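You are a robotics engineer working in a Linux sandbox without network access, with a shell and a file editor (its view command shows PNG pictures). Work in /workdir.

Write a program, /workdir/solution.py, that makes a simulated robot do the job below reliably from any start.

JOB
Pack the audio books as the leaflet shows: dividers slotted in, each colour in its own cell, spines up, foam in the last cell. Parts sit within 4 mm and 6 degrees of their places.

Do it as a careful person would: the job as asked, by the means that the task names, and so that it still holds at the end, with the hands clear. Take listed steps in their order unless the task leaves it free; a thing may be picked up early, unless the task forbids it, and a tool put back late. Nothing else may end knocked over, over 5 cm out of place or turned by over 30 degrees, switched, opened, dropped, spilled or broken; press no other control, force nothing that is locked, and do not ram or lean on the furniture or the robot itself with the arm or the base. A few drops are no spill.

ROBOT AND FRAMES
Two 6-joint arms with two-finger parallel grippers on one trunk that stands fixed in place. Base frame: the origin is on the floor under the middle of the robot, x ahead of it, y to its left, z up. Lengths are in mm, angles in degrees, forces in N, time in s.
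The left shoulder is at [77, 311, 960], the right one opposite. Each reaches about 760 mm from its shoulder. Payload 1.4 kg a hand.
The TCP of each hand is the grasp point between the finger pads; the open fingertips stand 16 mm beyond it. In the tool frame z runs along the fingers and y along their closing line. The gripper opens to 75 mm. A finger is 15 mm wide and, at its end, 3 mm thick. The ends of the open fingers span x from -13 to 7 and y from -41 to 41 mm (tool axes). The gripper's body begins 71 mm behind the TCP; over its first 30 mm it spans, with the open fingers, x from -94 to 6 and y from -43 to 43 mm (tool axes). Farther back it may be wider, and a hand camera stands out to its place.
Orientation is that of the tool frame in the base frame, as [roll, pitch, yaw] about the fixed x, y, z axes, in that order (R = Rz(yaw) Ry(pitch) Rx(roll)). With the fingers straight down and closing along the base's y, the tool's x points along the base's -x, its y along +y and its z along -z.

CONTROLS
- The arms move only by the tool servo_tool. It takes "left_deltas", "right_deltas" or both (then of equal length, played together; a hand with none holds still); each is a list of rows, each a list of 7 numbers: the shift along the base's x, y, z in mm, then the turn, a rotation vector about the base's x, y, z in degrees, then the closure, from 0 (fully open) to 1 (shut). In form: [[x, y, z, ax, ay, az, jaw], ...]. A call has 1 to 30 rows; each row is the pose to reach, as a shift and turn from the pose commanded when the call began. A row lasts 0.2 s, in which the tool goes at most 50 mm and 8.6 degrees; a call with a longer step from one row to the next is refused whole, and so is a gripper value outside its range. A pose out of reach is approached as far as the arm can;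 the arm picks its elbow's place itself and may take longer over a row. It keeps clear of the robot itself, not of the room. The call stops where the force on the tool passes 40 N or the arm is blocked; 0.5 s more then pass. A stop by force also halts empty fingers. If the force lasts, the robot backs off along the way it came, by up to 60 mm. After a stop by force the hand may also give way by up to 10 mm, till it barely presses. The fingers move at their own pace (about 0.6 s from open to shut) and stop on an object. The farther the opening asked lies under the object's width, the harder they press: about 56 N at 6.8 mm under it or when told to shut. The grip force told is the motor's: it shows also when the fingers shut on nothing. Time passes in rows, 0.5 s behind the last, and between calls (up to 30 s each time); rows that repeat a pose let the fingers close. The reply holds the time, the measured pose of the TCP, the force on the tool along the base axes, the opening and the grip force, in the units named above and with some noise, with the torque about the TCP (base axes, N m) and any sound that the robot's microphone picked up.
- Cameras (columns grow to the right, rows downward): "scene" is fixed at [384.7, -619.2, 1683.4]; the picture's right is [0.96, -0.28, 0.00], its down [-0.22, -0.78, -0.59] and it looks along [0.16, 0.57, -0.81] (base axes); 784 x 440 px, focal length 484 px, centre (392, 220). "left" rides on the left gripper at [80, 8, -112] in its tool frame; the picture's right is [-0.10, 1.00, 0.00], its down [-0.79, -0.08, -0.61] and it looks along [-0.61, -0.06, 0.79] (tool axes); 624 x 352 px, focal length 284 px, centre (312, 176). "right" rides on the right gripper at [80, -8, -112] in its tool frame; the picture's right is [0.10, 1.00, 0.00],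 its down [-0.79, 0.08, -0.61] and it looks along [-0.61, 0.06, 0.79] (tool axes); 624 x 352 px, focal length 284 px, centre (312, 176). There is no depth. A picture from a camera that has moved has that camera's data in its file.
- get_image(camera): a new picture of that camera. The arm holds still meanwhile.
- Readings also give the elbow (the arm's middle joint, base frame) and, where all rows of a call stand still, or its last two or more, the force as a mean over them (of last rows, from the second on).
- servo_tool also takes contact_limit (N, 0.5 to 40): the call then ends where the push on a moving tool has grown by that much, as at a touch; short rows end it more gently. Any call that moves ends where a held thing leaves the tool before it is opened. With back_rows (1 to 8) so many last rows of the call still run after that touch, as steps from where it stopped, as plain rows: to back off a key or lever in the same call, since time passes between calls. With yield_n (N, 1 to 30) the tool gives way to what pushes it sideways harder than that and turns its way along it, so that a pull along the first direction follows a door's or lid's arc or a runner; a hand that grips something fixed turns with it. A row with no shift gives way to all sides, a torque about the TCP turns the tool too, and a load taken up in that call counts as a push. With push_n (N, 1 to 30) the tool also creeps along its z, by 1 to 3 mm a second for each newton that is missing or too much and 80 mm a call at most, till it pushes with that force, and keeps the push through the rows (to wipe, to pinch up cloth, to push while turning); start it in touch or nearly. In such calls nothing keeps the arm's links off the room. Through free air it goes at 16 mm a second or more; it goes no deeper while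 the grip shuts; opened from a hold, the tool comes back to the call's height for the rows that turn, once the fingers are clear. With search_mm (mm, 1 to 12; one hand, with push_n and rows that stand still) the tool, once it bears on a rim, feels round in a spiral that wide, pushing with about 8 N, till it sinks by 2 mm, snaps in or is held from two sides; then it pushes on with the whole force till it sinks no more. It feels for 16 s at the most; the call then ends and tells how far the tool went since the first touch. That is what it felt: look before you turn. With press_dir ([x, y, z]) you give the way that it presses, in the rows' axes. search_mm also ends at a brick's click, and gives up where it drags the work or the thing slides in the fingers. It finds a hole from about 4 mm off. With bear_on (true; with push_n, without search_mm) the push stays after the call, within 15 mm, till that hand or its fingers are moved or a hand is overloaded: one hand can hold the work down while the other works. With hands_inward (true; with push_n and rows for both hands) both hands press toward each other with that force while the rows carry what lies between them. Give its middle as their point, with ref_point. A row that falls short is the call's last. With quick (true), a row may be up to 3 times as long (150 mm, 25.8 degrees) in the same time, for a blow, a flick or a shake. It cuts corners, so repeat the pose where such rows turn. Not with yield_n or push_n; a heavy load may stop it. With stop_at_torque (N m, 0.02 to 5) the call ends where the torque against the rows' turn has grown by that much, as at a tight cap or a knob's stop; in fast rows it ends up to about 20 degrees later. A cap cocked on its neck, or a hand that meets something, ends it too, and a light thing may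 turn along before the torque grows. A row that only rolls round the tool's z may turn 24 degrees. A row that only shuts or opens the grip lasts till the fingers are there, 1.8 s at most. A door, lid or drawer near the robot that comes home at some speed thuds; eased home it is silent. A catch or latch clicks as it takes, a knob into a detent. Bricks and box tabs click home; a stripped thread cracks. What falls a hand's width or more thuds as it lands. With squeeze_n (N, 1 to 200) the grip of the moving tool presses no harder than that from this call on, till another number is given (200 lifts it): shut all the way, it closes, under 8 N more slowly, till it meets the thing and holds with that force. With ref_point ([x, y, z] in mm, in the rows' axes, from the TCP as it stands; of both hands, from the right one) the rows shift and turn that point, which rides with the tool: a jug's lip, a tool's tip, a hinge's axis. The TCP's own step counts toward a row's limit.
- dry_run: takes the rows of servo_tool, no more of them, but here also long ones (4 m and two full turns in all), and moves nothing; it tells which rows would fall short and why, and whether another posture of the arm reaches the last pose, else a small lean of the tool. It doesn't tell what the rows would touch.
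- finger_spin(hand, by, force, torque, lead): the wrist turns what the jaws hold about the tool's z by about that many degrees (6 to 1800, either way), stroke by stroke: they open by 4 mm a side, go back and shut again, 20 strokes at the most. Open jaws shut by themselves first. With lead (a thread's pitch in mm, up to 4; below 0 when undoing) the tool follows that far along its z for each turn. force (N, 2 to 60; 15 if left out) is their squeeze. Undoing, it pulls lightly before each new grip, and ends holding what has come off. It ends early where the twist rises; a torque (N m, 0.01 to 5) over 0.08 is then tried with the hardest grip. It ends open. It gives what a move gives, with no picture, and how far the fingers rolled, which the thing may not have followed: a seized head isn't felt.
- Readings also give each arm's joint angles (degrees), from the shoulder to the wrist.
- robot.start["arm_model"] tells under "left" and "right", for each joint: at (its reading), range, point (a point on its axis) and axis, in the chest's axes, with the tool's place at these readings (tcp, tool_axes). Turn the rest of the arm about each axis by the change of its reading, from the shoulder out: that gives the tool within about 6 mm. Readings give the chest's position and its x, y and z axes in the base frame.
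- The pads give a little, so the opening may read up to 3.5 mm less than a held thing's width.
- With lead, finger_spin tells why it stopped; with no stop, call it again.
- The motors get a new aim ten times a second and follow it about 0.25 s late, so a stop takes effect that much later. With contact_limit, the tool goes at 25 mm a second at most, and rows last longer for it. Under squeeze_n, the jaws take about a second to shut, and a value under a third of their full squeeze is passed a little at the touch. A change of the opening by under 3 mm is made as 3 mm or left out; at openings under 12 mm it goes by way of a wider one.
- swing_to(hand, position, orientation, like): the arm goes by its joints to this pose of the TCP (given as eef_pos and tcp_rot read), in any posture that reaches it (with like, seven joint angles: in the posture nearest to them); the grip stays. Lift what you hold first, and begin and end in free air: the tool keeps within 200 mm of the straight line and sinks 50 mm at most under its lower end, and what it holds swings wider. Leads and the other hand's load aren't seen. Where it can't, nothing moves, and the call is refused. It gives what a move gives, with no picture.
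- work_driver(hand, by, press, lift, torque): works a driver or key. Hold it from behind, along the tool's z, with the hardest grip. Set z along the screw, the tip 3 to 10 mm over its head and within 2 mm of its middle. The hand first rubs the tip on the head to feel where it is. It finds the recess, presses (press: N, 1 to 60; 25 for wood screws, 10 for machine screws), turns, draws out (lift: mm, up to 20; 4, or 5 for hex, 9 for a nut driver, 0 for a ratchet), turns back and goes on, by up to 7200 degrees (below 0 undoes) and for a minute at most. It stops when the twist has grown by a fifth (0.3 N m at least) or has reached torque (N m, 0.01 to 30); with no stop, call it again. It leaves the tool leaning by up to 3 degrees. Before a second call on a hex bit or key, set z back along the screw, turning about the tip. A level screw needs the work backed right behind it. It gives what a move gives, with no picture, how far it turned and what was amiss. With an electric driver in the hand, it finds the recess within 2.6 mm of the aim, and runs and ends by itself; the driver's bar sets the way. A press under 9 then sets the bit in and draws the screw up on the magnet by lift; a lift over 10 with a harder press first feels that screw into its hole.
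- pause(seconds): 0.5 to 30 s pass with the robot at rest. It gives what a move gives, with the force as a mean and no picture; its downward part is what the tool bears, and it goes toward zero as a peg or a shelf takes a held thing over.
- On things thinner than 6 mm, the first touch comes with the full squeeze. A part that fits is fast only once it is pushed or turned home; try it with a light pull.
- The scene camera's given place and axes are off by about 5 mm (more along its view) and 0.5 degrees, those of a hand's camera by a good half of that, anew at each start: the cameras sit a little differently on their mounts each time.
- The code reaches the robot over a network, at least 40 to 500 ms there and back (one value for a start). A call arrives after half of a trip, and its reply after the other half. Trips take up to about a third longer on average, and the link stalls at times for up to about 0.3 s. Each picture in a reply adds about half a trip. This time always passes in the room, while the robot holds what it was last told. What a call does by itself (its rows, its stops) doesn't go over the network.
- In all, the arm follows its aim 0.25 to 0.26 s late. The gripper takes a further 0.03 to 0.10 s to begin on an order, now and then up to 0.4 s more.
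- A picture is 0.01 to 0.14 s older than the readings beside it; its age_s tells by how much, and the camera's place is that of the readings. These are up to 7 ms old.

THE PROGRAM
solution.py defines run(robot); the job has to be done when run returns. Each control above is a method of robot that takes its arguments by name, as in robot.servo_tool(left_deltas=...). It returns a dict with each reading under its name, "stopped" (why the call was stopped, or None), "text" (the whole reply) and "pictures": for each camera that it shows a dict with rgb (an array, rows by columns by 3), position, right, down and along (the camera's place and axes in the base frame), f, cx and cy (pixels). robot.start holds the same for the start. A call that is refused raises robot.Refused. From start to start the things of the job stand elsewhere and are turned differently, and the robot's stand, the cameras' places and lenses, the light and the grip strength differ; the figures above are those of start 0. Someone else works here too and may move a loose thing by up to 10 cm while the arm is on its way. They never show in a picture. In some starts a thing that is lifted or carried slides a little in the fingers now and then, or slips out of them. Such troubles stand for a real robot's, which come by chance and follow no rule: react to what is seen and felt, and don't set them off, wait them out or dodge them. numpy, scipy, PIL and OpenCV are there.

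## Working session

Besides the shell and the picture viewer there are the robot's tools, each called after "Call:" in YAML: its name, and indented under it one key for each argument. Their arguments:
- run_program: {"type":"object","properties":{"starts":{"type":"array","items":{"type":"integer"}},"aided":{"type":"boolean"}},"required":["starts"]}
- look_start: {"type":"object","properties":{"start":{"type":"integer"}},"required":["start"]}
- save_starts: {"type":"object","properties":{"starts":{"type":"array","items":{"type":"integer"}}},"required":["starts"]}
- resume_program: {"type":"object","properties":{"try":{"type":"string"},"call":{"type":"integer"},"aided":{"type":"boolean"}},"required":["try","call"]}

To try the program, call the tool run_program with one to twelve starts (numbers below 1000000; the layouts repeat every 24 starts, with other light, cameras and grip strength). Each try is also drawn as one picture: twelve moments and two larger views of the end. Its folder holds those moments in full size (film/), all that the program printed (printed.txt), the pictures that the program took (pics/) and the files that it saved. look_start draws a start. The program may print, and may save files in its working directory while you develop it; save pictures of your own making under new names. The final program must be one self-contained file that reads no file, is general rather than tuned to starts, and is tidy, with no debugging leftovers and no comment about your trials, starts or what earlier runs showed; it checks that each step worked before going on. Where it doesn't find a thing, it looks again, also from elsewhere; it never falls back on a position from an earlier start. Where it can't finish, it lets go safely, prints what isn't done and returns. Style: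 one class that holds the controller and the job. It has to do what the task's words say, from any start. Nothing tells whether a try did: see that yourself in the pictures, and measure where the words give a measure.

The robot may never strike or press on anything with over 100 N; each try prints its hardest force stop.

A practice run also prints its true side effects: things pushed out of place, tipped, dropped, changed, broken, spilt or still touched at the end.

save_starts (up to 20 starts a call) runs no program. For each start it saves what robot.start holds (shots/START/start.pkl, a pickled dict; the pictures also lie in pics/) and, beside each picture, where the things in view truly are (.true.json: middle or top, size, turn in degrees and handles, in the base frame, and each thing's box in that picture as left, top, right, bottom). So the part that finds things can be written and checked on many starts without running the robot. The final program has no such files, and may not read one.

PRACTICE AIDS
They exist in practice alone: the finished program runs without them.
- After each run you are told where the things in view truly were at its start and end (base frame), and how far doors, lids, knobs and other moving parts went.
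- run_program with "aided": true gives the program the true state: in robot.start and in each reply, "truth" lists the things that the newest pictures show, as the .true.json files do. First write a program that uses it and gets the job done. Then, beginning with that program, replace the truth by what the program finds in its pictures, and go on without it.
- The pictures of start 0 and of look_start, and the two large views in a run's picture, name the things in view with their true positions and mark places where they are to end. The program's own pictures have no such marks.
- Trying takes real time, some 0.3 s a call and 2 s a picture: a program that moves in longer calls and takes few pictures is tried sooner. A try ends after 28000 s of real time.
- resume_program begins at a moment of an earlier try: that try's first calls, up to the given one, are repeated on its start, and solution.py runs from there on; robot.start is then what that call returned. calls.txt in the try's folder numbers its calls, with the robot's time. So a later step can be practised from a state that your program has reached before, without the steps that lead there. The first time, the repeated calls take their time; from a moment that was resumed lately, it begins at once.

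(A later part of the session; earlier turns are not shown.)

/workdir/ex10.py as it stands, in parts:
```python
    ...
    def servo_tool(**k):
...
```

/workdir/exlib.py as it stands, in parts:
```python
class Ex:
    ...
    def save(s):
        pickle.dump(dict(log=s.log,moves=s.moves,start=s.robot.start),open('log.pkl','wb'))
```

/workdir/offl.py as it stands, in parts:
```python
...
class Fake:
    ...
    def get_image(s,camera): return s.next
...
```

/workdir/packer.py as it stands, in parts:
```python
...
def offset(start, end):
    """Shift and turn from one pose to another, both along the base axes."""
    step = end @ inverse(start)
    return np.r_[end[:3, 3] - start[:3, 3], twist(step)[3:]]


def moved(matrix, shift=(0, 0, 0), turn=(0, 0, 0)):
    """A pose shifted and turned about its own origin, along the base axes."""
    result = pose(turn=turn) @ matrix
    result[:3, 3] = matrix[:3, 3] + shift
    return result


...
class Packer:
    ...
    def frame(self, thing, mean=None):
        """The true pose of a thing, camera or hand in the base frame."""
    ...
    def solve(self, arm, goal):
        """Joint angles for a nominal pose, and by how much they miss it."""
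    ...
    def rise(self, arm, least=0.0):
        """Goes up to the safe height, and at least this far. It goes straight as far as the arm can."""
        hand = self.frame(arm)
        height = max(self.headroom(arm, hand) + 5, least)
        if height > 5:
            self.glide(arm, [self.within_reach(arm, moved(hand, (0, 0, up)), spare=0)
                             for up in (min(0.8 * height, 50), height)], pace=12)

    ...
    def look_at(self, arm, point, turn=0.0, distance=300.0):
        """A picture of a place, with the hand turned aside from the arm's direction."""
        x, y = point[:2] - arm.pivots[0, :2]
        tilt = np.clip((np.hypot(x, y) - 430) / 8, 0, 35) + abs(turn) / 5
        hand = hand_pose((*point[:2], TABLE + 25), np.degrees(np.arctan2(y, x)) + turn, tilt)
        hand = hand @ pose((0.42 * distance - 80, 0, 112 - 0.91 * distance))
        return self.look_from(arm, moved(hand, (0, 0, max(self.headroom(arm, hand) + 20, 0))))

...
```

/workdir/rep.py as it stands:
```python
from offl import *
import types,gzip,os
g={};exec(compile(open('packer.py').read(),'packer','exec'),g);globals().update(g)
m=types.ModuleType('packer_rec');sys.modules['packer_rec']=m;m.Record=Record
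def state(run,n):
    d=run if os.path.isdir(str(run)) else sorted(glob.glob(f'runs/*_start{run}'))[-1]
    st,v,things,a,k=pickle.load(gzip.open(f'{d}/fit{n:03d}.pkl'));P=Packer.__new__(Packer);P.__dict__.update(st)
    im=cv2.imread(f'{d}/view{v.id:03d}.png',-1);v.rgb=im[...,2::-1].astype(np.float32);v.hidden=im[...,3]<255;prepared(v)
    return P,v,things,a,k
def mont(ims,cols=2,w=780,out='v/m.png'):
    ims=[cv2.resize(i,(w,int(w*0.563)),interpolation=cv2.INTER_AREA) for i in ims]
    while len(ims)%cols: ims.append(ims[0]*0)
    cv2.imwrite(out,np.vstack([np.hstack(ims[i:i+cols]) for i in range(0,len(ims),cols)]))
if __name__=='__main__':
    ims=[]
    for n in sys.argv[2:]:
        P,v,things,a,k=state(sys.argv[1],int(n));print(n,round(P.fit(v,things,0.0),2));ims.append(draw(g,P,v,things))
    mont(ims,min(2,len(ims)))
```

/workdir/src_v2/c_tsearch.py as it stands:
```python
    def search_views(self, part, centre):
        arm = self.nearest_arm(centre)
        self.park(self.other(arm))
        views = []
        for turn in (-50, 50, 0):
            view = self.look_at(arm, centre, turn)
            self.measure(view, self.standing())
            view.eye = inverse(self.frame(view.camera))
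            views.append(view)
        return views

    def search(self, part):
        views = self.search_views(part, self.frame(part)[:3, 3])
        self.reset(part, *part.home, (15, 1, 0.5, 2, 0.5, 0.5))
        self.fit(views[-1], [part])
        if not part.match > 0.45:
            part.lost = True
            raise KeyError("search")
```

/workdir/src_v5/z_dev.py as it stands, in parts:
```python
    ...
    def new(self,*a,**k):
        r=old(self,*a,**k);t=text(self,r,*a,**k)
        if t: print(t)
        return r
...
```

Call:
run_program:
  starts: [265,271,274,284,287,289,295,298,313,319]
  aided: true

```text
start 265: the program ran to its end; ended at 70 s after 30 calls; force stops 0; side effects: tapes filler is still touched; picture: runs/035_start265/film.png
truly, at the start (base frame, mm): cassette box middle [697.0, -3.0, 768.0], turned 92.0 degrees; comb divider middle [495.0, 392.0, 770.0], turned 0.0 degrees; cross divider middle [495.0, 432.0, 770.0], turned 0.0 degrees; cross divider middle [495.0, -332.0, 770.0], turned 0.0 degrees; cross divider middle [495.0, -372.0, 770.0], turned 0.0 degrees; boxed cassette middle [429.0, -205.0, 781.0], turned -90.0 degrees; boxed cassette middle [561.0, 345.0, 781.0], turned -90.0 degrees; boxed cassette middle [561.0, -285.0, 781.0], turned -90.0 degrees; boxed cassette middle [561.0, 305.0, 781.0], turned -90.0 degrees; boxed cassette middle [429.0, -245.0, 781.0], turned -90.0 degrees; boxed cassette middle [429.0, 345.0, 781.0], turned -90.0 degrees; boxed cassette middle [429.0, -285.0, 781.0], turned -90.0 degrees; boxed cassette middle [561.0, 265.0, 781.0], turned -90.0 degrees; boxed cassette middle [429.0, 305.0, 781.0], turned -90.0 degrees; boxed cassette middle [561.0, -205.0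, 781.0], turned -90.0 degrees; boxed cassette middle [429.0, -165.0, 781.0], turned -90.0 degrees
truly, at the end (base frame, mm): cassette box middle [697.0, -3.0, 768.0], turned 92.0 degrees; comb divider middle [495.0, 392.0, 770.0], turned 0.0 degrees; cross divider middle [495.0, 432.0, 770.0], turned 0.0 degrees; cross divider middle [495.0, -332.0, 770.0], turned 0.0 degrees; cross divider middle [495.0, -372.0, 770.0], turned 0.0 degrees; boxed cassette middle [429.0, -205.0, 781.0], turned -90.0 degrees; boxed cassette middle [561.0, 345.0, 781.0], turned -90.0 degrees; boxed cassette middle [561.0, -285.0, 781.0], turned -90.0 degrees; boxed cassette middle [561.0, 305.0, 781.0], turned -90.0 degrees; boxed cassette middle [429.0, -245.0, 781.0], turned -90.0 degrees; boxed cassette middle [429.0, 345.0, 781.0], turned -90.0 degrees; boxed cassette middle [429.0, -285.0, 781.0], turned -90.0 degrees; boxed cassette middle [561.0, 265.0, 781.0], turned -90.0 degrees; boxed cassette middle [429.0, 305.0, 781.0], turned -90.0 degrees; boxed cassette middle [561.0, -205.0, 781.0], turned -90.0 degrees; boxed cassette middle [429.0, -165.0, 781.0], turned -90.0 degrees

start 271: the program ran to its end; ended at 75 s after 39 calls; force stops 0; side effects: tapes filler is still touched; picture: runs/035_start271/film.png
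truly, at the start (base frame, mm): cassette box middle [646.0, 90.0, 768.0], turned -89.0 degrees; comb divider middle [495.0, 442.0, 770.0], turned 0.0 degrees; cross divider middle [495.0, 482.0, 770.0], turned 0.0 degrees; cross divider middle [495.0, -282.0, 770.0], turned 0.0 degrees; cross divider middle [495.0, -322.0, 770.0], turned 0.0 degrees; boxed cassette middle [429.0, -155.0, 781.0], turned -90.0 degrees; boxed cassette middle [561.0, 395.0, 781.0], turned -90.0 degrees; boxed cassette middle [561.0, -235.0, 781.0], turned -90.0 degrees; boxed cassette middle [561.0, 355.0, 781.0], turned -90.0 degrees; boxed cassette middle [429.0, -195.0, 781.0], turned -90.0 degrees; boxed cassette middle [429.0, 395.0, 781.0], turned -90.0 degrees; boxed cassette middle [429.0, -235.0, 781.0], turned -90.0 degrees; boxed cassette middle [561.0, 315.0, 781.0], turned -90.0 degrees; boxed cassette middle [429.0, 355.0, 781.0], turned -90.0 degrees; boxed cassette middle [561.0, -155.0, 781.0], turned -90.0 degrees; boxed cassette middle [429.0, -115.0, 781.0], turned -90.0 degrees
truly, at the end (base frame, mm): cassette box middle [646.0, 90.0, 768.0], turned -89.0 degrees; comb divider middle [495.0, 442.0, 770.0], turned 0.0 degrees; cross divider middle [495.0, 482.0, 770.0], turned 0.0 degrees; cross divider middle [495.0, -282.0, 770.0], turned 0.0 degrees; cross divider middle [495.0, -322.0, 770.0], turned 0.0 degrees; boxed cassette middle [429.0, -155.0, 781.0], turned -90.0 degrees; boxed cassette middle [561.0, 395.0, 781.0], turned -90.0 degrees; boxed cassette middle [561.0, -235.0, 781.0], turned -90.0 degrees; boxed cassette middle [561.0, 355.0, 781.0], turned -90.0 degrees; boxed cassette middle [429.0, -195.0, 781.0], turned -90.0 degrees; boxed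 cassette middle [429.0, 395.0, 781.0], turned -90.0 degrees; boxed cassette middle [429.0, -235.0, 781.0], turned -90.0 degrees; boxed cassette middle [561.0, 315.0, 781.0], turned -90.0 degrees; boxed cassette middle [429.0, 355.0, 781.0], turned -90.0 degrees; boxed cassette middle [561.0, -155.0, 781.0], turned -90.0 degrees; boxed cassette middle [429.0, -115.0, 781.0], turned -90.0 degrees

start 274: the program ran to its end; ended at 87 s after 38 calls; force stops 0; side effects: tapes yellow1 is still touched; picture: runs/035_start274/film.png
truly, at the start (base frame, mm): cassette box middle [636.0, 51.0, 768.0], turned -91.0 degrees; comb divider middle [495.0, 442.0, 770.0], turned 0.0 degrees; cross divider middle [495.0, 482.0, 770.0], turned 0.0 degrees; cross divider middle [495.0, -282.0, 770.0], turned 0.0 degrees; cross divider middle [495.0, -322.0, 770.0], turned 0.0 degrees; boxed cassette middle [429.0, -155.0, 781.0], turned -90.0 degrees; boxed cassette middle [561.0, 395.0, 781.0], turned -90.0 degrees; boxed cassette middle [561.0, -235.0, 781.0], turned -90.0 degrees; boxed cassette middle [561.0, 355.0, 781.0], turned -90.0 degrees; boxed cassette middle [429.0, -195.0, 781.0], turned -90.0 degrees; boxed cassette middle [429.0, 395.0, 781.0], turned -90.0 degrees; boxed cassette middle [429.0, -235.0, 781.0], turned -90.0 degrees; boxed cassette middle [561.0, 315.0, 781.0], turned -90.0 degrees; boxed cassette middle [429.0, 355.0, 781.0], turned -90.0 degrees; boxed cassette middle [561.0, -155.0, 781.0], turned -90.0 degrees; boxed cassette middle [429.0, -115.0, 781.0], turned -90.0 degrees
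truly, at the end (base frame, mm): cassette box middle [636.0, 51.0, 768.0], turned -91.0 degrees; comb divider middle [495.0, 442.0, 770.0], turned 0.0 degrees; cross divider middle [495.0, 482.0, 770.0], turned 0.0 degrees; cross divider middle [495.0, -282.0, 770.0], turned 0.0 degrees; cross divider middle [495.0, -322.0, 770.0], turned 0.0 degrees; boxed cassette middle [429.0, -155.0, 781.0], turned -90.0 degrees; boxed cassette middle [561.0, 395.0, 781.0], turned -90.0 degrees; boxed cassette middle [561.0, -235.0, 781.0], turned -90.0 degrees; boxed cassette middle [574.0, 347.0, 803.0], turned -90.0 degrees; boxed cassette middle [429.0, -195.0, 781.0], turned -90.0 degrees; boxed cassette middle [429.0, 395.0, 781.0], turned -90.0 degrees; boxed cassette middle [429.0, -235.0, 781.0], turned -90.0 degrees; boxed cassette middle [561.0, 315.0, 781.0], turned -90.0 degrees; boxed cassette middle [429.0, 355.0, 781.0], turned -90.0 degrees; boxed cassette middle [561.0, -155.0, 781.0], turned -90.0 degrees; boxed cassette middle [429.0, -115.0, 781.0], turned -90.0 degrees

start 284: the program ran to its end; ended at 90 s after 38 calls; force stops 0; side effects: tapes white1 is still touched; picture: runs/035_start284/film.png
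truly, at the start (base frame, mm): cassette box middle [611.0, 53.0, 768.0], turned -90.0 degrees; comb divider middle [495.0, 442.0, 770.0], turned 0.0 degrees; cross divider middle [495.0, 482.0, 770.0], turned 0.0 degrees; cross divider middle [495.0, -282.0, 770.0], turned 0.0 degrees; cross divider middle [495.0, -322.0, 770.0], turned 0.0 degrees; boxed cassette middle [429.0, -155.0, 781.0], turned -90.0 degrees; boxed cassette middle [561.0, 395.0, 781.0], turned -90.0 degrees; boxed cassette middle [561.0, -235.0, 781.0], turned -90.0 degrees; boxed cassette middle [561.0, 355.0, 781.0], turned -90.0 degrees; boxed cassette middle [429.0, -195.0, 781.0], turned -90.0 degrees; boxed cassette middle [429.0, 395.0, 781.0], turned -90.0 degrees; boxed cassette middle [429.0, -235.0, 781.0], turned -90.0 degrees; boxed cassette middle [561.0, 315.0, 781.0], turned -90.0 degrees; boxed cassette middle [429.0, 355.0, 781.0], turned -90.0 degrees; boxed cassette middle [561.0, -155.0, 781.0], turned -90.0 degrees; boxed cassette middle [429.0, -115.0, 781.0], turned -90.0 degrees
truly, at the end (base frame, mm): cassette box middle [611.0, 53.0, 768.0], turned -90.0 degrees; comb divider middle [495.0, 442.0, 770.0], turned 0.0 degrees; cross divider middle [495.0, 482.0, 770.0], turned 0.0 degrees; cross divider middle [495.0, -282.0, 770.0], turned 0.0 degrees; cross divider middle [495.0, -322.0, 770.0], turned 0.0 degrees; boxed cassette middle [429.0, -155.0, 781.0], turned -90.0 degrees; boxed cassette middle [561.0, 395.0, 781.0], turned -90.0 degrees; boxed cassette middle [561.0, -235.0, 781.0], turned -90.0 degrees; boxed cassette middle [561.0, 355.0, 781.0], turned -90.0 degrees; boxed cassette middle [429.0, -195.0, 781.0], turned -90.0 degrees; boxed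 cassette middle [429.0, 395.0, 781.0], turned -90.0 degrees; boxed cassette middle [429.0, -235.0, 781.0], turned -90.0 degrees; boxed cassette middle [571.0, 315.0, 787.0], turned -89.0 degrees; boxed cassette middle [429.0, 355.0, 781.0], turned -90.0 degrees; boxed cassette middle [561.0, -155.0, 781.0], turned -90.0 degrees; boxed cassette middle [429.0, -115.0, 781.0], turned -90.0 degrees

start 287: the program ran to its end; ended at 76 s after 41 calls; force stops 0; side effects: tapes filler is still touched; picture: runs/035_start287/film.png
truly, at the start (base frame, mm): cassette box middle [671.0, 73.0, 768.0], turned -77.0 degrees; comb divider middle [495.0, 442.0, 770.0], turned 0.0 degrees; cross divider middle [495.0, 482.0, 770.0], turned 0.0 degrees; cross divider middle [495.0, -282.0, 770.0], turned 0.0 degrees; cross divider middle [495.0, -322.0, 770.0], turned 0.0 degrees; boxed cassette middle [429.0, -155.0, 781.0], turned -90.0 degrees; boxed cassette middle [561.0, 395.0, 781.0], turned -90.0 degrees; boxed cassette middle [561.0, -235.0, 781.0], turned -90.0 degrees; boxed cassette middle [561.0, 355.0, 781.0], turned -90.0 degrees; boxed cassette middle [429.0, -195.0, 781.0], turned -90.0 degrees; boxed cassette middle [429.0, 395.0, 781.0], turned -90.0 degrees; boxed cassette middle [429.0, -235.0, 781.0], turned -90.0 degrees; boxed cassette middle [561.0, 315.0, 781.0], turned -90.0 degrees; boxed cassette middle [429.0, 355.0, 781.0], turned -90.0 degrees; boxed cassette middle [561.0, -155.0, 781.0], turned -90.0 degrees; boxed cassette middle [429.0, -115.0, 781.0], turned -90.0 degrees
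truly, at the end (base frame, mm): cassette box middle [671.0, 73.0, 768.0], turned -77.0 degrees; comb divider middle [495.0, 442.0, 770.0], turned 0.0 degrees; cross divider middle [495.0, 482.0, 770.0], turned 0.0 degrees; cross divider middle [495.0, -282.0, 770.0], turned 0.0 degrees; cross divider middle [495.0, -322.0, 770.0], turned 0.0 degrees; boxed cassette middle [429.0, -155.0, 781.0], turned -90.0 degrees; boxed cassette middle [561.0, 395.0, 781.0], turned -90.0 degrees; boxed cassette middle [561.0, -235.0, 781.0], turned -90.0 degrees; boxed cassette middle [561.0, 355.0, 781.0], turned -90.0 degrees; boxed cassette middle [429.0, -195.0, 781.0], turned -90.0 degrees; boxed cassette middle [429.0, 395.0, 781.0], turned -90.0 degrees; boxed cassette middle [429.0, -235.0, 781.0], turned -90.0 degrees; boxed cassette middle [561.0, 315.0, 781.0], turned -90.0 degrees; boxed cassette middle [429.0, 355.0, 781.0], turned -90.0 degrees; boxed cassette middle [561.0, -155.0, 781.0], turned -90.0 degrees; boxed cassette middle [429.0, -115.0, 781.0], turned -90.0 degrees

start 289: the program ran to its end; ended at 81 s after 42 calls; force stops 0; side effects: tapes filler is still touched; picture: runs/035_start289/film.png
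truly, at the start (base frame, mm): cassette box middle [697.0, -3.0, 768.0], turned 92.0 degrees; comb divider middle [495.0, 392.0, 770.0], turned 0.0 degrees; cross divider middle [495.0, 432.0, 770.0], turned 0.0 degrees; cross divider middle [495.0, -332.0, 770.0], turned 0.0 degrees; cross divider middle [495.0, -372.0, 770.0], turned 0.0 degrees; boxed cassette middle [429.0, -205.0, 781.0], turned -90.0 degrees; boxed cassette middle [561.0, 345.0, 781.0], turned -90.0 degrees; boxed cassette middle [561.0, -285.0, 781.0], turned -90.0 degrees; boxed cassette middle [561.0, 305.0, 781.0], turned -90.0 degrees; boxed cassette middle [429.0, -245.0, 781.0], turned -90.0 degrees; boxed cassette middle [429.0, 345.0, 781.0], turned -90.0 degrees; boxed cassette middle [429.0, -285.0, 781.0], turned -90.0 degrees; boxed cassette middle [561.0, 265.0, 781.0], turned -90.0 degrees; boxed cassette middle [429.0, 305.0, 781.0], turned -90.0 degrees; boxed cassette middle [561.0, -205.0, 781.0], turned -90.0 degrees; boxed cassette middle [429.0, -165.0, 781.0], turned -90.0 degrees
truly, at the end (base frame, mm): cassette box middle [697.0, -3.0, 768.0], turned 92.0 degrees; comb divider middle [495.0, 392.0, 770.0], turned 0.0 degrees; cross divider middle [495.0, 432.0, 770.0], turned 0.0 degrees; cross divider middle [495.0, -332.0, 770.0], turned 0.0 degrees; cross divider middle [495.0, -372.0, 770.0], turned 0.0 degrees; boxed cassette middle [429.0, -205.0, 781.0], turned -90.0 degrees; boxed cassette middle [561.0, 345.0, 781.0], turned -90.0 degrees; boxed cassette middle [561.0, -285.0, 781.0], turned -90.0 degrees; boxed cassette middle [561.0, 305.0, 781.0], turned -90.0 degrees; boxed cassette middle [429.0, -245.0, 781.0], turned -90.0 degrees; boxed cassette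 middle [429.0, 345.0, 781.0], turned -90.0 degrees; boxed cassette middle [429.0, -285.0, 781.0], turned -90.0 degrees; boxed cassette middle [561.0, 265.0, 781.0], turned -90.0 degrees; boxed cassette middle [429.0, 305.0, 781.0], turned -90.0 degrees; boxed cassette middle [561.0, -205.0, 781.0], turned -90.0 degrees; boxed cassette middle [429.0, -165.0, 781.0], turned -90.0 degrees

start 295: the program ran to its end; ended at 120 s after 48 calls; force stops 0; side effects: tapes filler is still touched; picture: runs/035_start295/film.png
truly, at the start (base frame, mm): cassette box middle [646.0, 90.0, 768.0], turned -89.0 degrees; comb divider middle [495.0, 442.0, 770.0], turned 0.0 degrees; cross divider middle [495.0, 482.0, 770.0], turned 0.0 degrees; cross divider middle [495.0, -282.0, 770.0], turned 0.0 degrees; cross divider middle [495.0, -322.0, 770.0], turned 0.0 degrees; boxed cassette middle [429.0, -155.0, 781.0], turned -90.0 degrees; boxed cassette middle [561.0, 395.0, 781.0], turned -90.0 degrees; boxed cassette middle [561.0, -235.0, 781.0], turned -90.0 degrees; boxed cassette middle [561.0, 355.0, 781.0], turned -90.0 degrees; boxed cassette middle [429.0, -195.0, 781.0], turned -90.0 degrees; boxed cassette middle [429.0, 395.0, 781.0], turned -90.0 degrees; boxed cassette middle [429.0, -235.0, 781.0], turned -90.0 degrees; boxed cassette middle [561.0, 315.0, 781.0], turned -90.0 degrees; boxed cassette middle [429.0, 355.0, 781.0], turned -90.0 degrees; boxed cassette middle [561.0, -155.0, 781.0], turned -90.0 degrees; boxed cassette middle [429.0, -115.0, 781.0], turned -90.0 degrees
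truly, at the end (base frame, mm): cassette box middle [646.0, 90.0, 768.0], turned -89.0 degrees; comb divider middle [495.0, 442.0, 770.0], turned 0.0 degrees; cross divider middle [495.0, 482.0, 770.0], turned 0.0 degrees; cross divider middle [495.0, -282.0, 770.0], turned 0.0 degrees; cross divider middle [495.0, -322.0, 770.0], turned 0.0 degrees; boxed cassette middle [429.0, -155.0, 781.0], turned -90.0 degrees; boxed cassette middle [561.0, 395.0, 781.0], turned -90.0 degrees; boxed cassette middle [561.0, 355.0, 781.0], turned -90.0 degrees; boxed cassette middle [429.0, -195.0, 781.0], turned -90.0 degrees; boxed cassette middle [429.0, 395.0, 781.0], turned -90.0 degrees; boxed cassette middle [429.0, -235.0, 781.0], turned -90.0 degrees; boxed cassette middle [561.0, 315.0, 781.0], turned -90.0 degrees; boxed cassette middle [429.0, 355.0, 781.0], turned -90.0 degrees; boxed cassette middle [561.0, -155.0, 781.0], turned -90.0 degrees; boxed cassette middle [429.0, -115.0, 781.0], turned -90.0 degrees; boxed cassette middle [561.0, -195.0, 781.0], turned -90.0 degrees

start 298: the program ran to its end; ended at 75 s after 39 calls; force stops 0; side effects: tapes filler is still touched; picture: runs/035_start298/film.png
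truly, at the start (base frame, mm): cassette box middle [636.0, 51.0, 768.0], turned -91.0 degrees; comb divider middle [495.0, 442.0, 770.0], turned 0.0 degrees; cross divider middle [495.0, 482.0, 770.0], turned 0.0 degrees; cross divider middle [495.0, -282.0, 770.0], turned 0.0 degrees; cross divider middle [495.0, -322.0, 770.0], turned 0.0 degrees; boxed cassette middle [429.0, -155.0, 781.0], turned -90.0 degrees; boxed cassette middle [561.0, 395.0, 781.0], turned -90.0 degrees; boxed cassette middle [561.0, -235.0, 781.0], turned -90.0 degrees; boxed cassette middle [561.0, 355.0, 781.0], turned -90.0 degrees; boxed cassette middle [429.0, -195.0, 781.0], turned -90.0 degrees; boxed cassette middle [429.0, 395.0, 781.0], turned -90.0 degrees; boxed cassette middle [429.0, -235.0, 781.0], turned -90.0 degrees; boxed cassette middle [561.0, 315.0, 781.0], turned -90.0 degrees; boxed cassette middle [429.0, 355.0, 781.0], turned -90.0 degrees; boxed cassette middle [561.0, -155.0, 781.0], turned -90.0 degrees; boxed cassette middle [429.0, -115.0, 781.0], turned -90.0 degrees
truly, at the end (base frame, mm): cassette box middle [636.0, 51.0, 768.0], turned -91.0 degrees; comb divider middle [495.0, 442.0, 770.0], turned 0.0 degrees; cross divider middle [495.0, 482.0, 770.0], turned 0.0 degrees; cross divider middle [495.0, -282.0, 770.0], turned 0.0 degrees; cross divider middle [495.0, -322.0, 770.0], turned 0.0 degrees; boxed cassette middle [429.0, -155.0, 781.0], turned -90.0 degrees; boxed cassette middle [561.0, 395.0, 781.0], turned -90.0 degrees; boxed cassette middle [561.0, -235.0, 781.0], turned -90.0 degrees; boxed cassette middle [561.0, 355.0, 781.0], turned -90.0 degrees; boxed cassette middle [429.0, -195.0, 781.0], turned -90.0 degrees; boxed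 cassette middle [429.0, 395.0, 781.0], turned -90.0 degrees; boxed cassette middle [429.0, -235.0, 781.0], turned -90.0 degrees; boxed cassette middle [561.0, 315.0, 781.0], turned -90.0 degrees; boxed cassette middle [429.0, 355.0, 781.0], turned -90.0 degrees; boxed cassette middle [561.0, -155.0, 781.0], turned -90.0 degrees; boxed cassette middle [429.0, -115.0, 781.0], turned -90.0 degrees

start 313: the program ran to its end; ended at 80 s after 42 calls; force stops 0; side effects: tapes filler is still touched; picture: runs/035_start313/film.png
truly, at the start (base frame, mm): cassette box middle [697.0, -3.0, 768.0], turned 92.0 degrees; comb divider middle [495.0, 392.0, 770.0], turned 0.0 degrees; cross divider middle [495.0, 432.0, 770.0], turned 0.0 degrees; cross divider middle [495.0, -332.0, 770.0], turned 0.0 degrees; cross divider middle [495.0, -372.0, 770.0], turned 0.0 degrees; boxed cassette middle [429.0, -205.0, 781.0], turned -90.0 degrees; boxed cassette middle [561.0, 345.0, 781.0], turned -90.0 degrees; boxed cassette middle [561.0, -285.0, 781.0], turned -90.0 degrees; boxed cassette middle [561.0, 305.0, 781.0], turned -90.0 degrees; boxed cassette middle [429.0, -245.0, 781.0], turned -90.0 degrees; boxed cassette middle [429.0, 345.0, 781.0], turned -90.0 degrees; boxed cassette middle [429.0, -285.0, 781.0], turned -90.0 degrees; boxed cassette middle [561.0, 265.0, 781.0], turned -90.0 degrees; boxed cassette middle [429.0, 305.0, 781.0], turned -90.0 degrees; boxed cassette middle [561.0, -205.0, 781.0], turned -90.0 degrees; boxed cassette middle [429.0, -165.0, 781.0], turned -90.0 degrees
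truly, at the end (base frame, mm): cassette box middle [697.0, -3.0, 768.0], turned 92.0 degrees; comb divider middle [495.0, 392.0, 770.0], turned 0.0 degrees; cross divider middle [495.0, 432.0, 770.0], turned 0.0 degrees; cross divider middle [495.0, -332.0, 770.0], turned 0.0 degrees; cross divider middle [495.0, -372.0, 770.0], turned 0.0 degrees; boxed cassette middle [429.0, -205.0, 781.0], turned -90.0 degrees; boxed cassette middle [561.0, 345.0, 781.0], turned -90.0 degrees; boxed cassette middle [561.0, -285.0, 781.0], turned -90.0 degrees; boxed cassette middle [561.0, 305.0, 781.0], turned -90.0 degrees; boxed cassette middle [429.0, -245.0, 781.0], turned -90.0 degrees; boxed cassette middle [429.0, 345.0, 781.0], turned -90.0 degrees; boxed cassette middle [429.0, -285.0, 781.0], turned -90.0 degrees; boxed cassette middle [561.0, 265.0, 781.0], turned -90.0 degrees; boxed cassette middle [429.0, 305.0, 781.0], turned -90.0 degrees; boxed cassette middle [561.0, -205.0, 781.0], turned -90.0 degrees; boxed cassette middle [429.0, -165.0, 781.0], turned -90.0 degrees

start 319: the program ran to its end; ended at 74 s after 39 calls; force stops 0; side effects: tapes filler is still touched; picture: runs/035_start319/film.png
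truly, at the start (base frame, mm): cassette box middle [646.0, 91.0, 768.0], turned -89.0 degrees; comb divider middle [495.0, 442.0, 770.0], turned 0.0 degrees; cross divider middle [495.0, 482.0, 770.0], turned 0.0 degrees; cross divider middle [495.0, -282.0, 770.0], turned 0.0 degrees; cross divider middle [495.0, -322.0, 770.0], turned 0.0 degrees; boxed cassette middle [429.0, -155.0, 781.0], turned -90.0 degrees; boxed cassette middle [561.0, 395.0, 781.0], turned -90.0 degrees; boxed cassette middle [561.0, -235.0, 781.0], turned -90.0 degrees; boxed cassette middle [561.0, 355.0, 781.0], turned -90.0 degrees; boxed cassette middle [429.0, -195.0, 781.0], turned -90.0 degrees; boxed cassette middle [429.0, 395.0, 781.0], turned -90.0 degrees; boxed cassette middle [429.0, -235.0, 781.0], turned -90.0 degrees; boxed cassette middle [561.0, 315.0, 781.0], turned -90.0 degrees; boxed cassette middle [429.0, 355.0, 781.0], turned -90.0 degrees; boxed cassette middle [561.0, -155.0, 781.0], turned -90.0 degrees; boxed cassette middle [429.0, -115.0, 781.0], turned -90.0 degrees
truly, at the end (base frame, mm): cassette box middle [646.0, 91.0, 768.0], turned -89.0 degrees; comb divider middle [495.0, 442.0, 770.0], turned 0.0 degrees; cross divider middle [495.0, 482.0, 770.0], turned 0.0 degrees; cross divider middle [495.0, -282.0, 770.0], turned 0.0 degrees; cross divider middle [495.0, -322.0, 770.0], turned 0.0 degrees; boxed cassette middle [429.0, -155.0, 781.0], turned -90.0 degrees; boxed cassette middle [561.0, 395.0, 781.0], turned -90.0 degrees; boxed cassette middle [561.0, 355.0, 781.0], turned -90.0 degrees; boxed cassette middle [429.0, -195.0, 781.0], turned -90.0 degrees; boxed cassette middle [429.0, 395.0, 781.0], turned -90.0 degrees; boxed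 cassette middle [429.0, -235.0, 781.0], turned -90.0 degrees; boxed cassette middle [561.0, 315.0, 781.0], turned -90.0 degrees; boxed cassette middle [429.0, 355.0, 781.0], turned -90.0 degrees; boxed cassette middle [561.0, -155.0, 781.0], turned -90.0 degrees; boxed cassette middle [429.0, -115.0, 781.0], turned -90.0 degrees; boxed cassette middle [561.0, -195.0, 781.0], turned -90.0 degrees
```

```bash
cd /workdir; for d in runs/035_start*; do echo "== $d"; grep -E "^(T |EXP|miss|   !!|Trace|.*Error|.*Trouble)" $d/log.txt | sed 's/ j \[/ j[/' | cut -c1-150 | grep -v -E "^T (over|25N)"; done | sed 's/\.0\b//g'
```

```text
== runs/035_start265
EXP -44 14 25 [746.6 211.3  83.4]
T lined [] w 75 hand [728.6 214.3 811.5] j[ 3.  64.4 60.4  7.2 89.9 91.3]
miss [-0.7 -0.   0.8  0.1 -0.1  0.1]
T down [] w 75 hand [738.4 213.5 788.4] j[ 3.  69.8 54.9  7.3 90.1 91.5]
   !! call 30 69.6 stopped in row 1 (left hand): the held thing left the tool; the commanded pose is now the measured one [[747.3, 220.6, 813]]
Traceback (most recent call last):
<run_path>.Trouble: the left hand ran into something
== runs/035_start271
EXP 50 10 12 [734.9 265.3 -97.6]
T lined [] w 74.9 hand [712.9 268.3 810. ] j[  5.7  58.1  78.  -10.4  85.4 -90.6]
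miss [ 0.1 -0.2  0.3 -0.1 -0.2 -0. ]
T down [] w 74.9 hand [724.8 266.  787. ] j[  5.8  63.6  72.9 -10.8  85.4 -90.7]
T closed [] w 24.3 hand [729.4 265.5 793.4] j[  5.9  63.6  72.1 -11.1  85.7 -91.2]
T up20 [] w 24.3 hand [707.7 266.4 810.4] j[  6.1  57.   80.8 -12.7  85.9 -91. ]
T up80 [] w 24.3 hand [667.6 266.2 869.3] j[  6.6  42.1  93.7 -10.8  86.6 -90.8]
T 200N [] w 17.9 hand [664.6 266.7 866.4] j[  6.6  42.   94.2 -10.4  86.6 -90.6]
T 12N [] w 21.3 hand [664.7 266.6 866.5] j[  6.6  42.   94.2 -10.5  86.7 -90.5]
== runs/035_start274
EXP -50 10 8 [721.2 297.   66.8]
Traceback (most recent call last):
<run_path>.Trouble: the left hand doesn't get to its place
== runs/035_start284
EXP -44 18 8 [711.8 239.9  91.3]
Traceback (most recent call last):
<run_path>.Trouble: the left hand doesn't get to its place
== runs/035_start287
EXP 44 18 8 [701.2 276.2 -75.3]
T lined [] w 75 hand [687.4 273.1 806.6] j[  7.8  60.2  69.4   6.1  98.6 -71.2]
miss [-0.6 -1.   0.8  0.  -0.2  0.1]
T down [] w 75 hand [696.6 273.4 784.1] j[  7.6  64.9  65.7   4.9  98.4 -71.2]
T closed [] w 49.6 hand [702.4 273.7 789. ] j[  7.5  65.1  65.    3.9  98.3 -71.7]
T up20 [] w 25.6 hand [681.4 274.3 806.5] j[  7.8  58.3  74.1   2.2  98.5 -71.4]
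T up80 [] w 25.6 hand [641.1 274.5 865.4] j[  8.5  43.6  87.3   3.7  99.3 -70.9]
T 200N [] w 17.8 hand [639.1 274.6 864.3] j[  8.5  43.4  87.5   4.   99.1 -70.9]
T 12N [] w 21.2 hand [639.3 274.5 863.6] j[  8.5  43.4  87.6   4.   99.1 -70.9]
== runs/035_start289
EXP -44 14 25 [732.2 209.6  84.8]
T lined [] w 74.9 hand [715.5 213.2 811.6] j[ 3.2 64.1 61.   6.9 90.3 91.7]
miss [ 1.1 -0.6  1.3 -0.  -0.4 -0.1]
T down [] w 74.9 hand [727.  211.8 788.8] j[ 3.2 69.8 55.   7.  90.  91.6]
T closed [] w 32.8 hand [727.5 211.5 791.2] j[ 3.1 69.9 54.3  7.7 89.4 91.8]
T up20 [] w 20.3 hand [705.5 211.4 807.1] j[ 3.2 62.2 65.7  4.4 89.4 91.9]
T up80 [] w 20.3 hand [663.  211.7 864.5] j[ 3.4 46.9 80.6  5.2 89.4 91.9]
T 200N [] w 17.9 hand [661.8 212.1 863.1] j[ 3.4 46.8 81.1  5.1 89.6 92.2]
T 12N [] w 21.4 hand [661.7 212.1 863.1] j[ 3.4 46.8 81.1  5.1 89.6 92.2]
== runs/035_start295
EXP 44 18 12 [736.8 279.7 -97.2]
T lined [] w 75 hand [719.5 280.7 806. ] j[  5.7  60.5  68.9   2.2  85.2 -91.2]
miss [ 0.3  0.6  1.   0.  -0.2 -0. ]
T down [] w 75 hand [731.2 280.1 784.4] j[  5.6  65.8  63.8   1.6  85.  -91.3]
T closed [] w 23.5 hand [732.3 279.5 783.5] j[  5.6  66.1  63.5   1.6  84.9 -91.4]
T up20 [] w 23.5 hand [710.  279.9 800.5] j[  5.7  59.   73.4  -1.   84.9 -91.3]
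T up80 [] w 23.5 hand [667.6 279.6 858.9] j[  6.2  43.8  87.4   0.4  85.4 -90.9]
T 200N [] w 17.9 hand [666.1 279.7 857.8] j[  6.2  43.7  87.7   0.3  85.3 -90.9]
T 12N [] w 21.3 hand [666.1 279.9 857.7] j[  6.1  43.7  87.7   0.3  85.3 -90.9]
== runs/035_start298
EXP -50 10 12 [719.2 298.2  66.7]
T lined [] w 74.9 hand [701.3 307.7 808.1] j[-8.3 65.4 63.7  3.1 71.8 68. ]
miss [-0.2 -0.8  1.  -0.  -0.1  0.1]
T down [] w 74.9 hand [711.7 301.5 787.8] j[-7.5 70.4 58.3  3.3 72.5 68.5]
T closed [] w 25.1 hand [714.5 301.4 791.1] j[-7.5 70.6 57.5  3.4 72.6 68.8]
T up20 [] w 24.3 hand [694.  301.9 809.2] j[-7.8 63.2 67.9  1.1 72.5 68.5]
T up80 [] w 24.3 hand [653.7 301.9 870.8] j[-8.4 47.4 83.   1.8 72.1 68.1]
T 200N [] w 17.9 hand [651.2 302.3 869.4] j[-8.5 47.3 83.5  1.9 72.  67.8]
T 12N [] w 21.3 hand [651.2 302.4 869.4] j[-8.5 47.3 83.5  1.9 72.  67.8]
== runs/035_start313
EXP -50 10 25 [748.4 205.6  83.4]
T lined [] w 74.9 hand [725.2 207.8 809.2] j[ 3.  61.  71.9 -6.5 89.6 90.7]
miss [ 0.5 -1.   1.8 -0.1 -0.4 -0.1]
T down [] w 74.9 hand [738.6 205.2 788. ] j[ 3.1 66.8 65.6 -6.2 89.5 90.9]
T closed [] w 20.2 hand [743.5 205.4 794.5] j[ 3.  66.9 64.6 -6.4 89.3 91.2]
T up20 [] w 20.2 hand [722.3 205.  812.4] j[ 3.2 59.9 73.9 -8.2 89.3 91.2]
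T up80 [] w 20.2 hand [680.2 205.9 869.4] j[ 3.4 44.7 88.3 -6.8 89.6 91.4]
T 200N [] w 17.6 hand [678.9 205.8 868. ] j[ 3.5 44.7 88.6 -6.8 89.7 91.4]
T 12N [] w 21.2 hand [678.8 205.8 868. ] j[ 3.5 44.6 88.6 -6.7 89.7 91.4]
== runs/035_start319
EXP 38 18 8 [740.1 269.1 -97.8]
T lined [] w 75 hand [724.5 270.7 811.2] j[  5.7  64.4  55.7  17.7  85.4 -91. ]
miss [ 0.4  0.7  0.5  0.  -0.2  0.2]
T down [] w 75 hand [735.1 269.9 788.3] j[  5.7  70.   50.   17.6  85.5 -91.1]
T closed [] w 27 hand [734.7 270.1 787. ] j[  5.6  70.2  49.6  18.1  85.2 -91.6]
T up20 [] w 24.2 hand [713.1 270.5 803.8] j[  5.8  62.2  61.5  14.7  85.3 -91.6]
T up80 [] w 24.2 hand [671.2 271.5 861.7] j[  6.1  46.8  76.6  15.4  85.5 -91.5]
T 200N [] w 17.7 hand [669.9 271.5 860.6] j[  6.2  46.8  76.6  15.7  85.7 -91.3]
T 12N [] w 21.1 hand [670.  271.8 860.7] j[  6.2  46.8  76.7  15.7  85.7 -91.3]
```

```bash
cd /workdir; sed -n 577,588p runs/034_start247/calls.txt; cat > solution.py <<'E'
from PIL import Image
def run(robot):
    print(robot.start['text'])
    for c in ('scene','left'):
        Image.fromarray(robot.get_image(camera=c)['pictures'][c]['rgb']).save(c+'_now.png')
    print(robot.pause(seconds=1)['text'])
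E
sed -n 1,35p src/c_tsearch.py
```

```text
577 1112.6 s servo_tool
578 1114.8 s servo_tool
579 1117.4 s servo_tool
580 1118.7 s servo_tool
581 1122.1 s servo_tool
582 1127.4 s servo_tool
583 1129.0 s servo_tool
584 1133.3 s servo_tool
585 1135.8 s servo_tool
586 1138.0 s servo_tool
587 1139.7 s servo_tool
588 1139.8 s get_image

    # ------------------------------------------------------------ searching for a part that has fallen or was moved

    def search(self, part):
        """Looks for a part around its last place, then all over the table, and at last for a half hidden one."""
        last, clear = self.frame(part), SIZES[part.kind][0]
        rounds = [(last[:3, 3], spread, clear) for spread in (40, 85)]
        rounds += [(self.ground(holder) + (ahead, 0, 0), 85, 1.6 * clear + 20)
                   for ahead in (0, 190) for holder in (*self.racks, self.box)]
        for centre, spread, least in [*rounds, (last[:3, 3], 25, 80)]:
            if self.locate(part, self.search_views(part, centre), centre, heading(last), spread) > least:
                return self.attach(part, self.holder_under(self.frame(part)))
            self.reset(part, None, last, np.zeros(6))
            part.lost = True
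        raise Postponed(f"the {part.name} isn't found")

    def search_views(self, part, centre):
        """Pictures of a place from three sides, in which the known things are recognised."""
        arm, views = self.nearest_arm(centre), []
        self.park(self.other(arm))
        for turn in np.array([-55, 55, 0, -30, 30]) + self.random.uniform(-8, 8, 5):
            view = self.look_at(arm, centre, turn)
            if not self.measure(view, self.standing()) < MATCH - 0.05:
                view.camera = Record(kind="camera", name=arm.name, parent=None, place=self.frame(arm.camera),
                                     states=self.certain)
                views.append(view)
            if len(views) == 3:
                return views
        for holder in (*self.racks, self.box):
            if holder.match < MATCH:
                self.lose(holder)
        raise Trouble(f"the things around the {part.name} aren't where they were")

    def add_evidence(self, view, part):
        """Adds to a view the depth of the known things, and the colour and edges that they don't explain."""
```

Call:
resume_program:
  try: "034_start247"
  call: 584
  aided: true

```text
start 247: the program ran to its end; ended at 1136 s after 3 calls; force stops 1, the hardest at 40 N; side effects: none; picture: runs/036_start247/film.png
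truly, at the start (base frame, mm): cassette box middle [646.0, 90.0, 768.0], turned -89.0 degrees; comb divider middle [495.0, 442.0, 770.0], turned 0.0 degrees; cross divider middle [495.0, 482.0, 770.0], turned 0.0 degrees; cross divider middle [495.0, -282.0, 770.0], turned 0.0 degrees; cross divider middle [495.0, -322.0, 770.0], turned 0.0 degrees; boxed cassette middle [429.0, -155.0, 781.0], turned -90.0 degrees; boxed cassette middle [561.0, 395.0, 781.0], turned -90.0 degrees; boxed cassette middle [561.0, -235.0, 781.0], turned -90.0 degrees; boxed cassette middle [561.0, 355.0, 781.0], turned -90.0 degrees; boxed cassette middle [429.0, -195.0, 781.0], turned -90.0 degrees; boxed cassette middle [429.0, 395.0, 781.0], turned -90.0 degrees; boxed cassette middle [429.0, -235.0, 781.0], turned -90.0 degrees; boxed cassette middle [561.0, 315.0, 781.0], turned -90.0 degrees; boxed cassette middle [429.0, 355.0, 781.0], turned -90.0 degrees; boxed cassette middle [561.0, -155.0, 781.0], turned -90.0 degrees; boxed cassette middle [429.0, -115.0, 781.0], turned -90.0 degrees
truly, at the end (base frame, mm): cassette box middle [454.0, 21.0, 768.0], turned -89.0 degrees; comb divider middle [455.0, 21.0, 773.0], turned -89.0 degrees; cross divider middle [456.0, -21.0, 773.0], turned 1.0 degrees; boxed cassette middle [510.0, 92.0, 784.0], turned -89.0 degrees; boxed cassette middle [511.0, 75.0, 784.0], turned -89.0 degrees; boxed cassette middle [511.0, 49.0, 784.0], turned -89.0 degrees; boxed cassette middle [511.0, 32.0, 784.0], turned -89.0 degrees; boxed cassette middle [513.0, 11.0, 784.0], turned -89.0 degrees; boxed cassette middle [512.0, -6.0, 784.0], turned -89.0 degrees; boxed cassette middle [514.0, -30.0, 784.0], turned -89.0 degrees; boxed cassette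 middle [515.0, -49.0, 784.0], turned -89.0 degrees; boxed cassette middle [397.0, 71.0, 784.0], turned -89.0 degrees; boxed cassette middle [394.0, 89.0, 784.0], turned -89.0 degrees; boxed cassette middle [396.0, 30.0, 784.0], turned -89.0 degrees; boxed cassette middle [397.0, 50.0, 784.0], turned -90.0 degrees; boxed cassette middle [398.0, -12.0, 784.0], turned -89.0 degrees
clock: 1133.3
left_eef_pos: [597.3, 373.7, 820.3]
left_tcp_rot: [-171.0, 36.4, 131.1]
left_wrist_force: [-3.4, -1.1, -0.8]
left_mean force: [-24.79, -8.09, -5.09]
left_moment: [-0.01, 0.11, 0.02]
left_gripper_width: 74.5
left_finger_force: 0.0
left_joint angles: [-14.9, 72.0, 0.0, 29.4, 70.1, 53.6, -64.0]
left_elbow: [322.0, 369.9, 1041.9]
right_eef_pos: [280.6, -433.6, 1002.4]
right_tcp_rot: [-179.1, 4.7, 179.7]
right_wrist_force: [1.0, 0.4, -0.1]
right_mean force: [-0.03, 0.54, -0.38]
right_moment: [-0.02, -0.01, -0.02]
right_gripper_width: 75.0
right_finger_force: 0.0
right_joint angles: [-27.6, 1.2, 0.0, 97.6, 76.5, 88.6, -27.2]
right_elbow: [83.2, -311.9, 1224.2]
left joints allow a turn about the tool's z of: [50.0, 0.0]
chest position: [0.0, 0.0, 960.0]
chest axes: [[1.0, 0.0, 0.0], [0.0, 1.0, 0.0], [0.0, 0.0, 1.0]]
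stops so far: 1, the hardest at 40 N
stopped in row 17 (left hand): the force on the tool passed its limit at 40 N (the readings are from after the stop); the commanded pose is now the measured one
clock: 1135.5
left_eef_pos: [606.2, 375.7, 829.7]
left_tcp_rot: [-173.8, 37.4, 129.4]
left_wrist_force: [4.9, 1.7, -0.7]
left_mean force: [4.55, 1.27, 0.13]
left_moment: [0.02, 0.06, 0.0]
left_gripper_width: 74.5
left_finger_force: 0.1
left_joint angles: [-14.9, 71.7, 0.0, 28.0, 69.3, 53.5, -63.9]
left_elbow: [321.9, 368.9, 1043.1]
right_eef_pos: [280.6, -433.5, 1002.4]
right_tcp_rot: [-179.1, 4.7, 179.7]
right_wrist_force: [-0.6, 0.4, -0.1]
right_mean force: [0.32, 0.07, 0.36]
right_moment: [0.04, -0.01, 0.0]
right_gripper_width: 75.0
right_finger_force: 0.0
right_joint angles: [-27.6, 1.2, 0.0, 97.6, 76.5, 88.6, -27.2]
right_elbow: [83.2, -311.9, 1224.2]
chest position: [0.0, 0.0, 960.0]
chest axes: [[1.0, 0.0, 0.0], [0.0, 1.0, 0.0], [0.0, 0.0, 1.0]]
stops so far: 1, the hardest at 40 N
```

```bash
cd /workdir; export OMP_NUM_THREADS=1 OPENBLAS_NUM_THREADS=1; cat > t30.py <<'E'
from rep import *
P,v,things,a,k=state('runs/034_start247',467)
arm=P.arms[0]
def send(arm,aims,pace=40.,rest=1,**o):
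    last=arm.command;n=0
    for aim in aims:
        step=offset(last,aim).reshape(2,3);count=int(np.max(np.linalg.norm(step,axis=1)/(pace,min(6.5,pace/2))))+1
        for k in range(1,count+1):
            r=moved(last,*step*k/count);n+=1;an,m=P.solve(arm,r);print(n,r[:3,3].round(),an.round(),round(m,1),'*'*(k==count))
        last=aim
    arm.command=arm.reading=last;arm.angles=P.solve(arm,last)[0];return True
P.send=send;P.snap=lambda c:None
print(arm.angles,arm.reading[:3,3],P.frame(arm)[:3,3])
P.rise(arm)
P.look_at(arm,P.frame(P.foam)[:3,3],-55)
E
python3 t30.py
```

```text
[  6.3  65.6  45.9  26.3  87.7 -91.7] [734.05 262.14 857.34] [735.5  248.4  841.03]
1 [738. 261. 868.] [  7.  65.  46.  25.  89. -92.] 0.0 *
2 [738. 261. 878.] [  7.  64.  44.  27.  89. -92.] 0.0 
3 [738. 262. 889.] [  7.  64.  42.  29.  89. -92.] 0.0 
4 [738. 262. 900.] [  7.  64.  40.  32.  89. -92.] 0.0 *
5 [739. 261. 910.] [  7.  63.  40.  32.  89. -92.] 0.0 *
6 [739. 261. 918.] [  7.  63.  39.  33.  89. -92.] 0.0 *
1 [741. 261. 920.] [  7.  63.  39.  32.  89. -91.] 0.0 *
2 [730. 276. 913.] [  5.  62.  41.  34.  86. -88.] 0.0 
3 [720. 291. 906.] [  3.  61.  42.  37.  82. -86.] 0.0 
4 [709. 306. 899.] [  0.  60.  42.  40.  78. -84.] 0.0 
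5 [699. 321. 892.] [ -2.  61.  41.  43.  74. -82.] 0.0 
6 [688. 336. 884.] [ -5.  62.  40.  46.  70. -80.] 0.0 *
7 [688. 336. 885.] [ -5.  62.  40.  46.  70. -80.] 0.0 *
8 [674. 346. 885.] [ -7.  61.  41.  49.  66. -77.] 0.0 
9 [660. 356. 884.] [ -9.  60.  41.  51.  62. -75.] 0.0 
10 [646. 366. 884.] [-11.  60.  41.  54.  59. -72.] 0.0 
11 [632. 377. 883.] [-14.  60.  41.  57.  55. -70.] 0.0 
12 [619. 387. 883.] [-16.  60.  40.  61.  51. -69.] 0.0 *
```

```bash
cd /workdir; python3 -c "
from PIL import Image
a=Image.open('runs/036_start247/scene_now.png').convert('RGB');b=Image.open('runs/036_start247/left_now.png').convert('RGB')
m=Image.new('RGB',(784+624,440));m.paste(a,(0,0));m.paste(b,(784,0));m.save('v/m.png')"; grep -h "passed its limit" runs/02[4-9]_start*/log.txt runs/03[0-4]_start*/log.txt -H | sed 's/(the readings.*one//' | cut -c1-200
```

```text
runs/028_start221/log.txt:   !! call 145 287.6 stopped in row 3 (right hand): the force on the tool passed its limit at 42 N  [[486.7, -58.1, 791.6]]
runs/031_start229/log.txt:   !! call 215 593.0 stopped in row 10 (right hand): the force on the tool passed its limit at 40 N  [[453.2, -248.3, 831.7]]
runs/034_start247/log.txt:   !! call 584 1133.3 stopped in row 17 (left hand): the force on the tool passed its limit at 40 N  [[597.2, 373.8, 820.3]]
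runs/034_start247/log.txt:   !! call 604 1207.8 stopped in row 11 (left hand): the force on the tool passed its limit at 40 N  [[668.5, 292.1, 839.9]]
```

View /workdir/v/m.png

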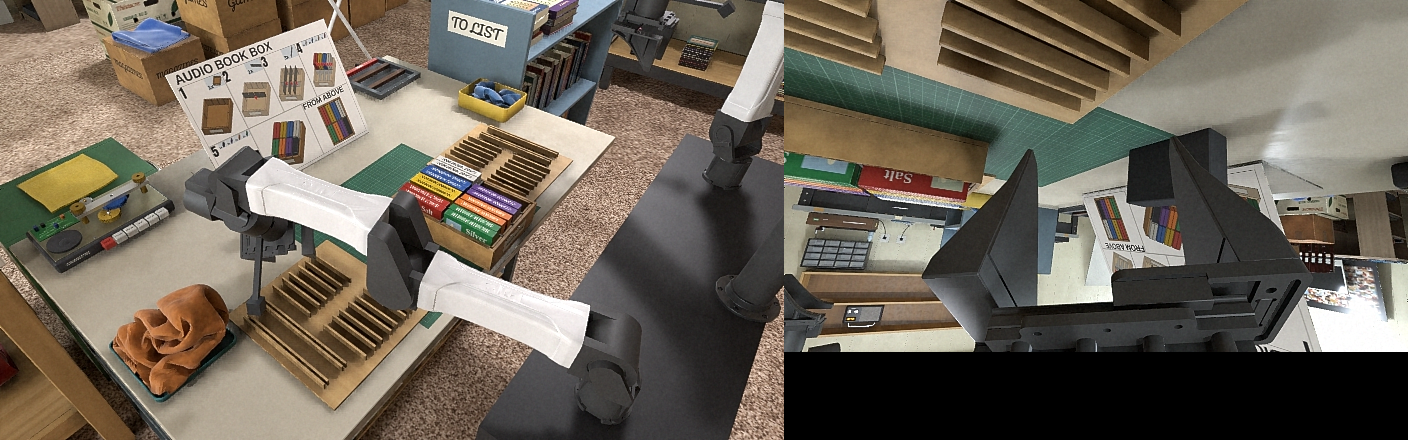

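```bash
cd /workdir; cat > solution.py <<'E'
import numpy as np
from scipy.spatial.transform import Rotation as R
def show(tag,r): print(tag,r['clock'],r['left_eef_pos'],r['left_tcp_rot'],r['left_joint angles'],r['left_wrist_force'],r['stopped'],r['right_eef_pos'])
def run(robot):
    s=robot.start;show('start',s)
    p=np.array(s['left_eef_pos']);r0=R.from_euler('xyz',s['left_tcp_rot'],degrees=True)
    r1=R.from_euler('xyz',[-178.,40,125],degrees=True)
    d=np.r_[np.array([619,387,883])-p,(r1*r0.inv()).as_rotvec(degrees=True)]/12
    for k in range(12): show(k,robot.servo_tool(left_deltas=[list(d)+[0]]))
    for k in range(3): show('rest',robot.pause(seconds=1))
E
```

```text
(no output)
```

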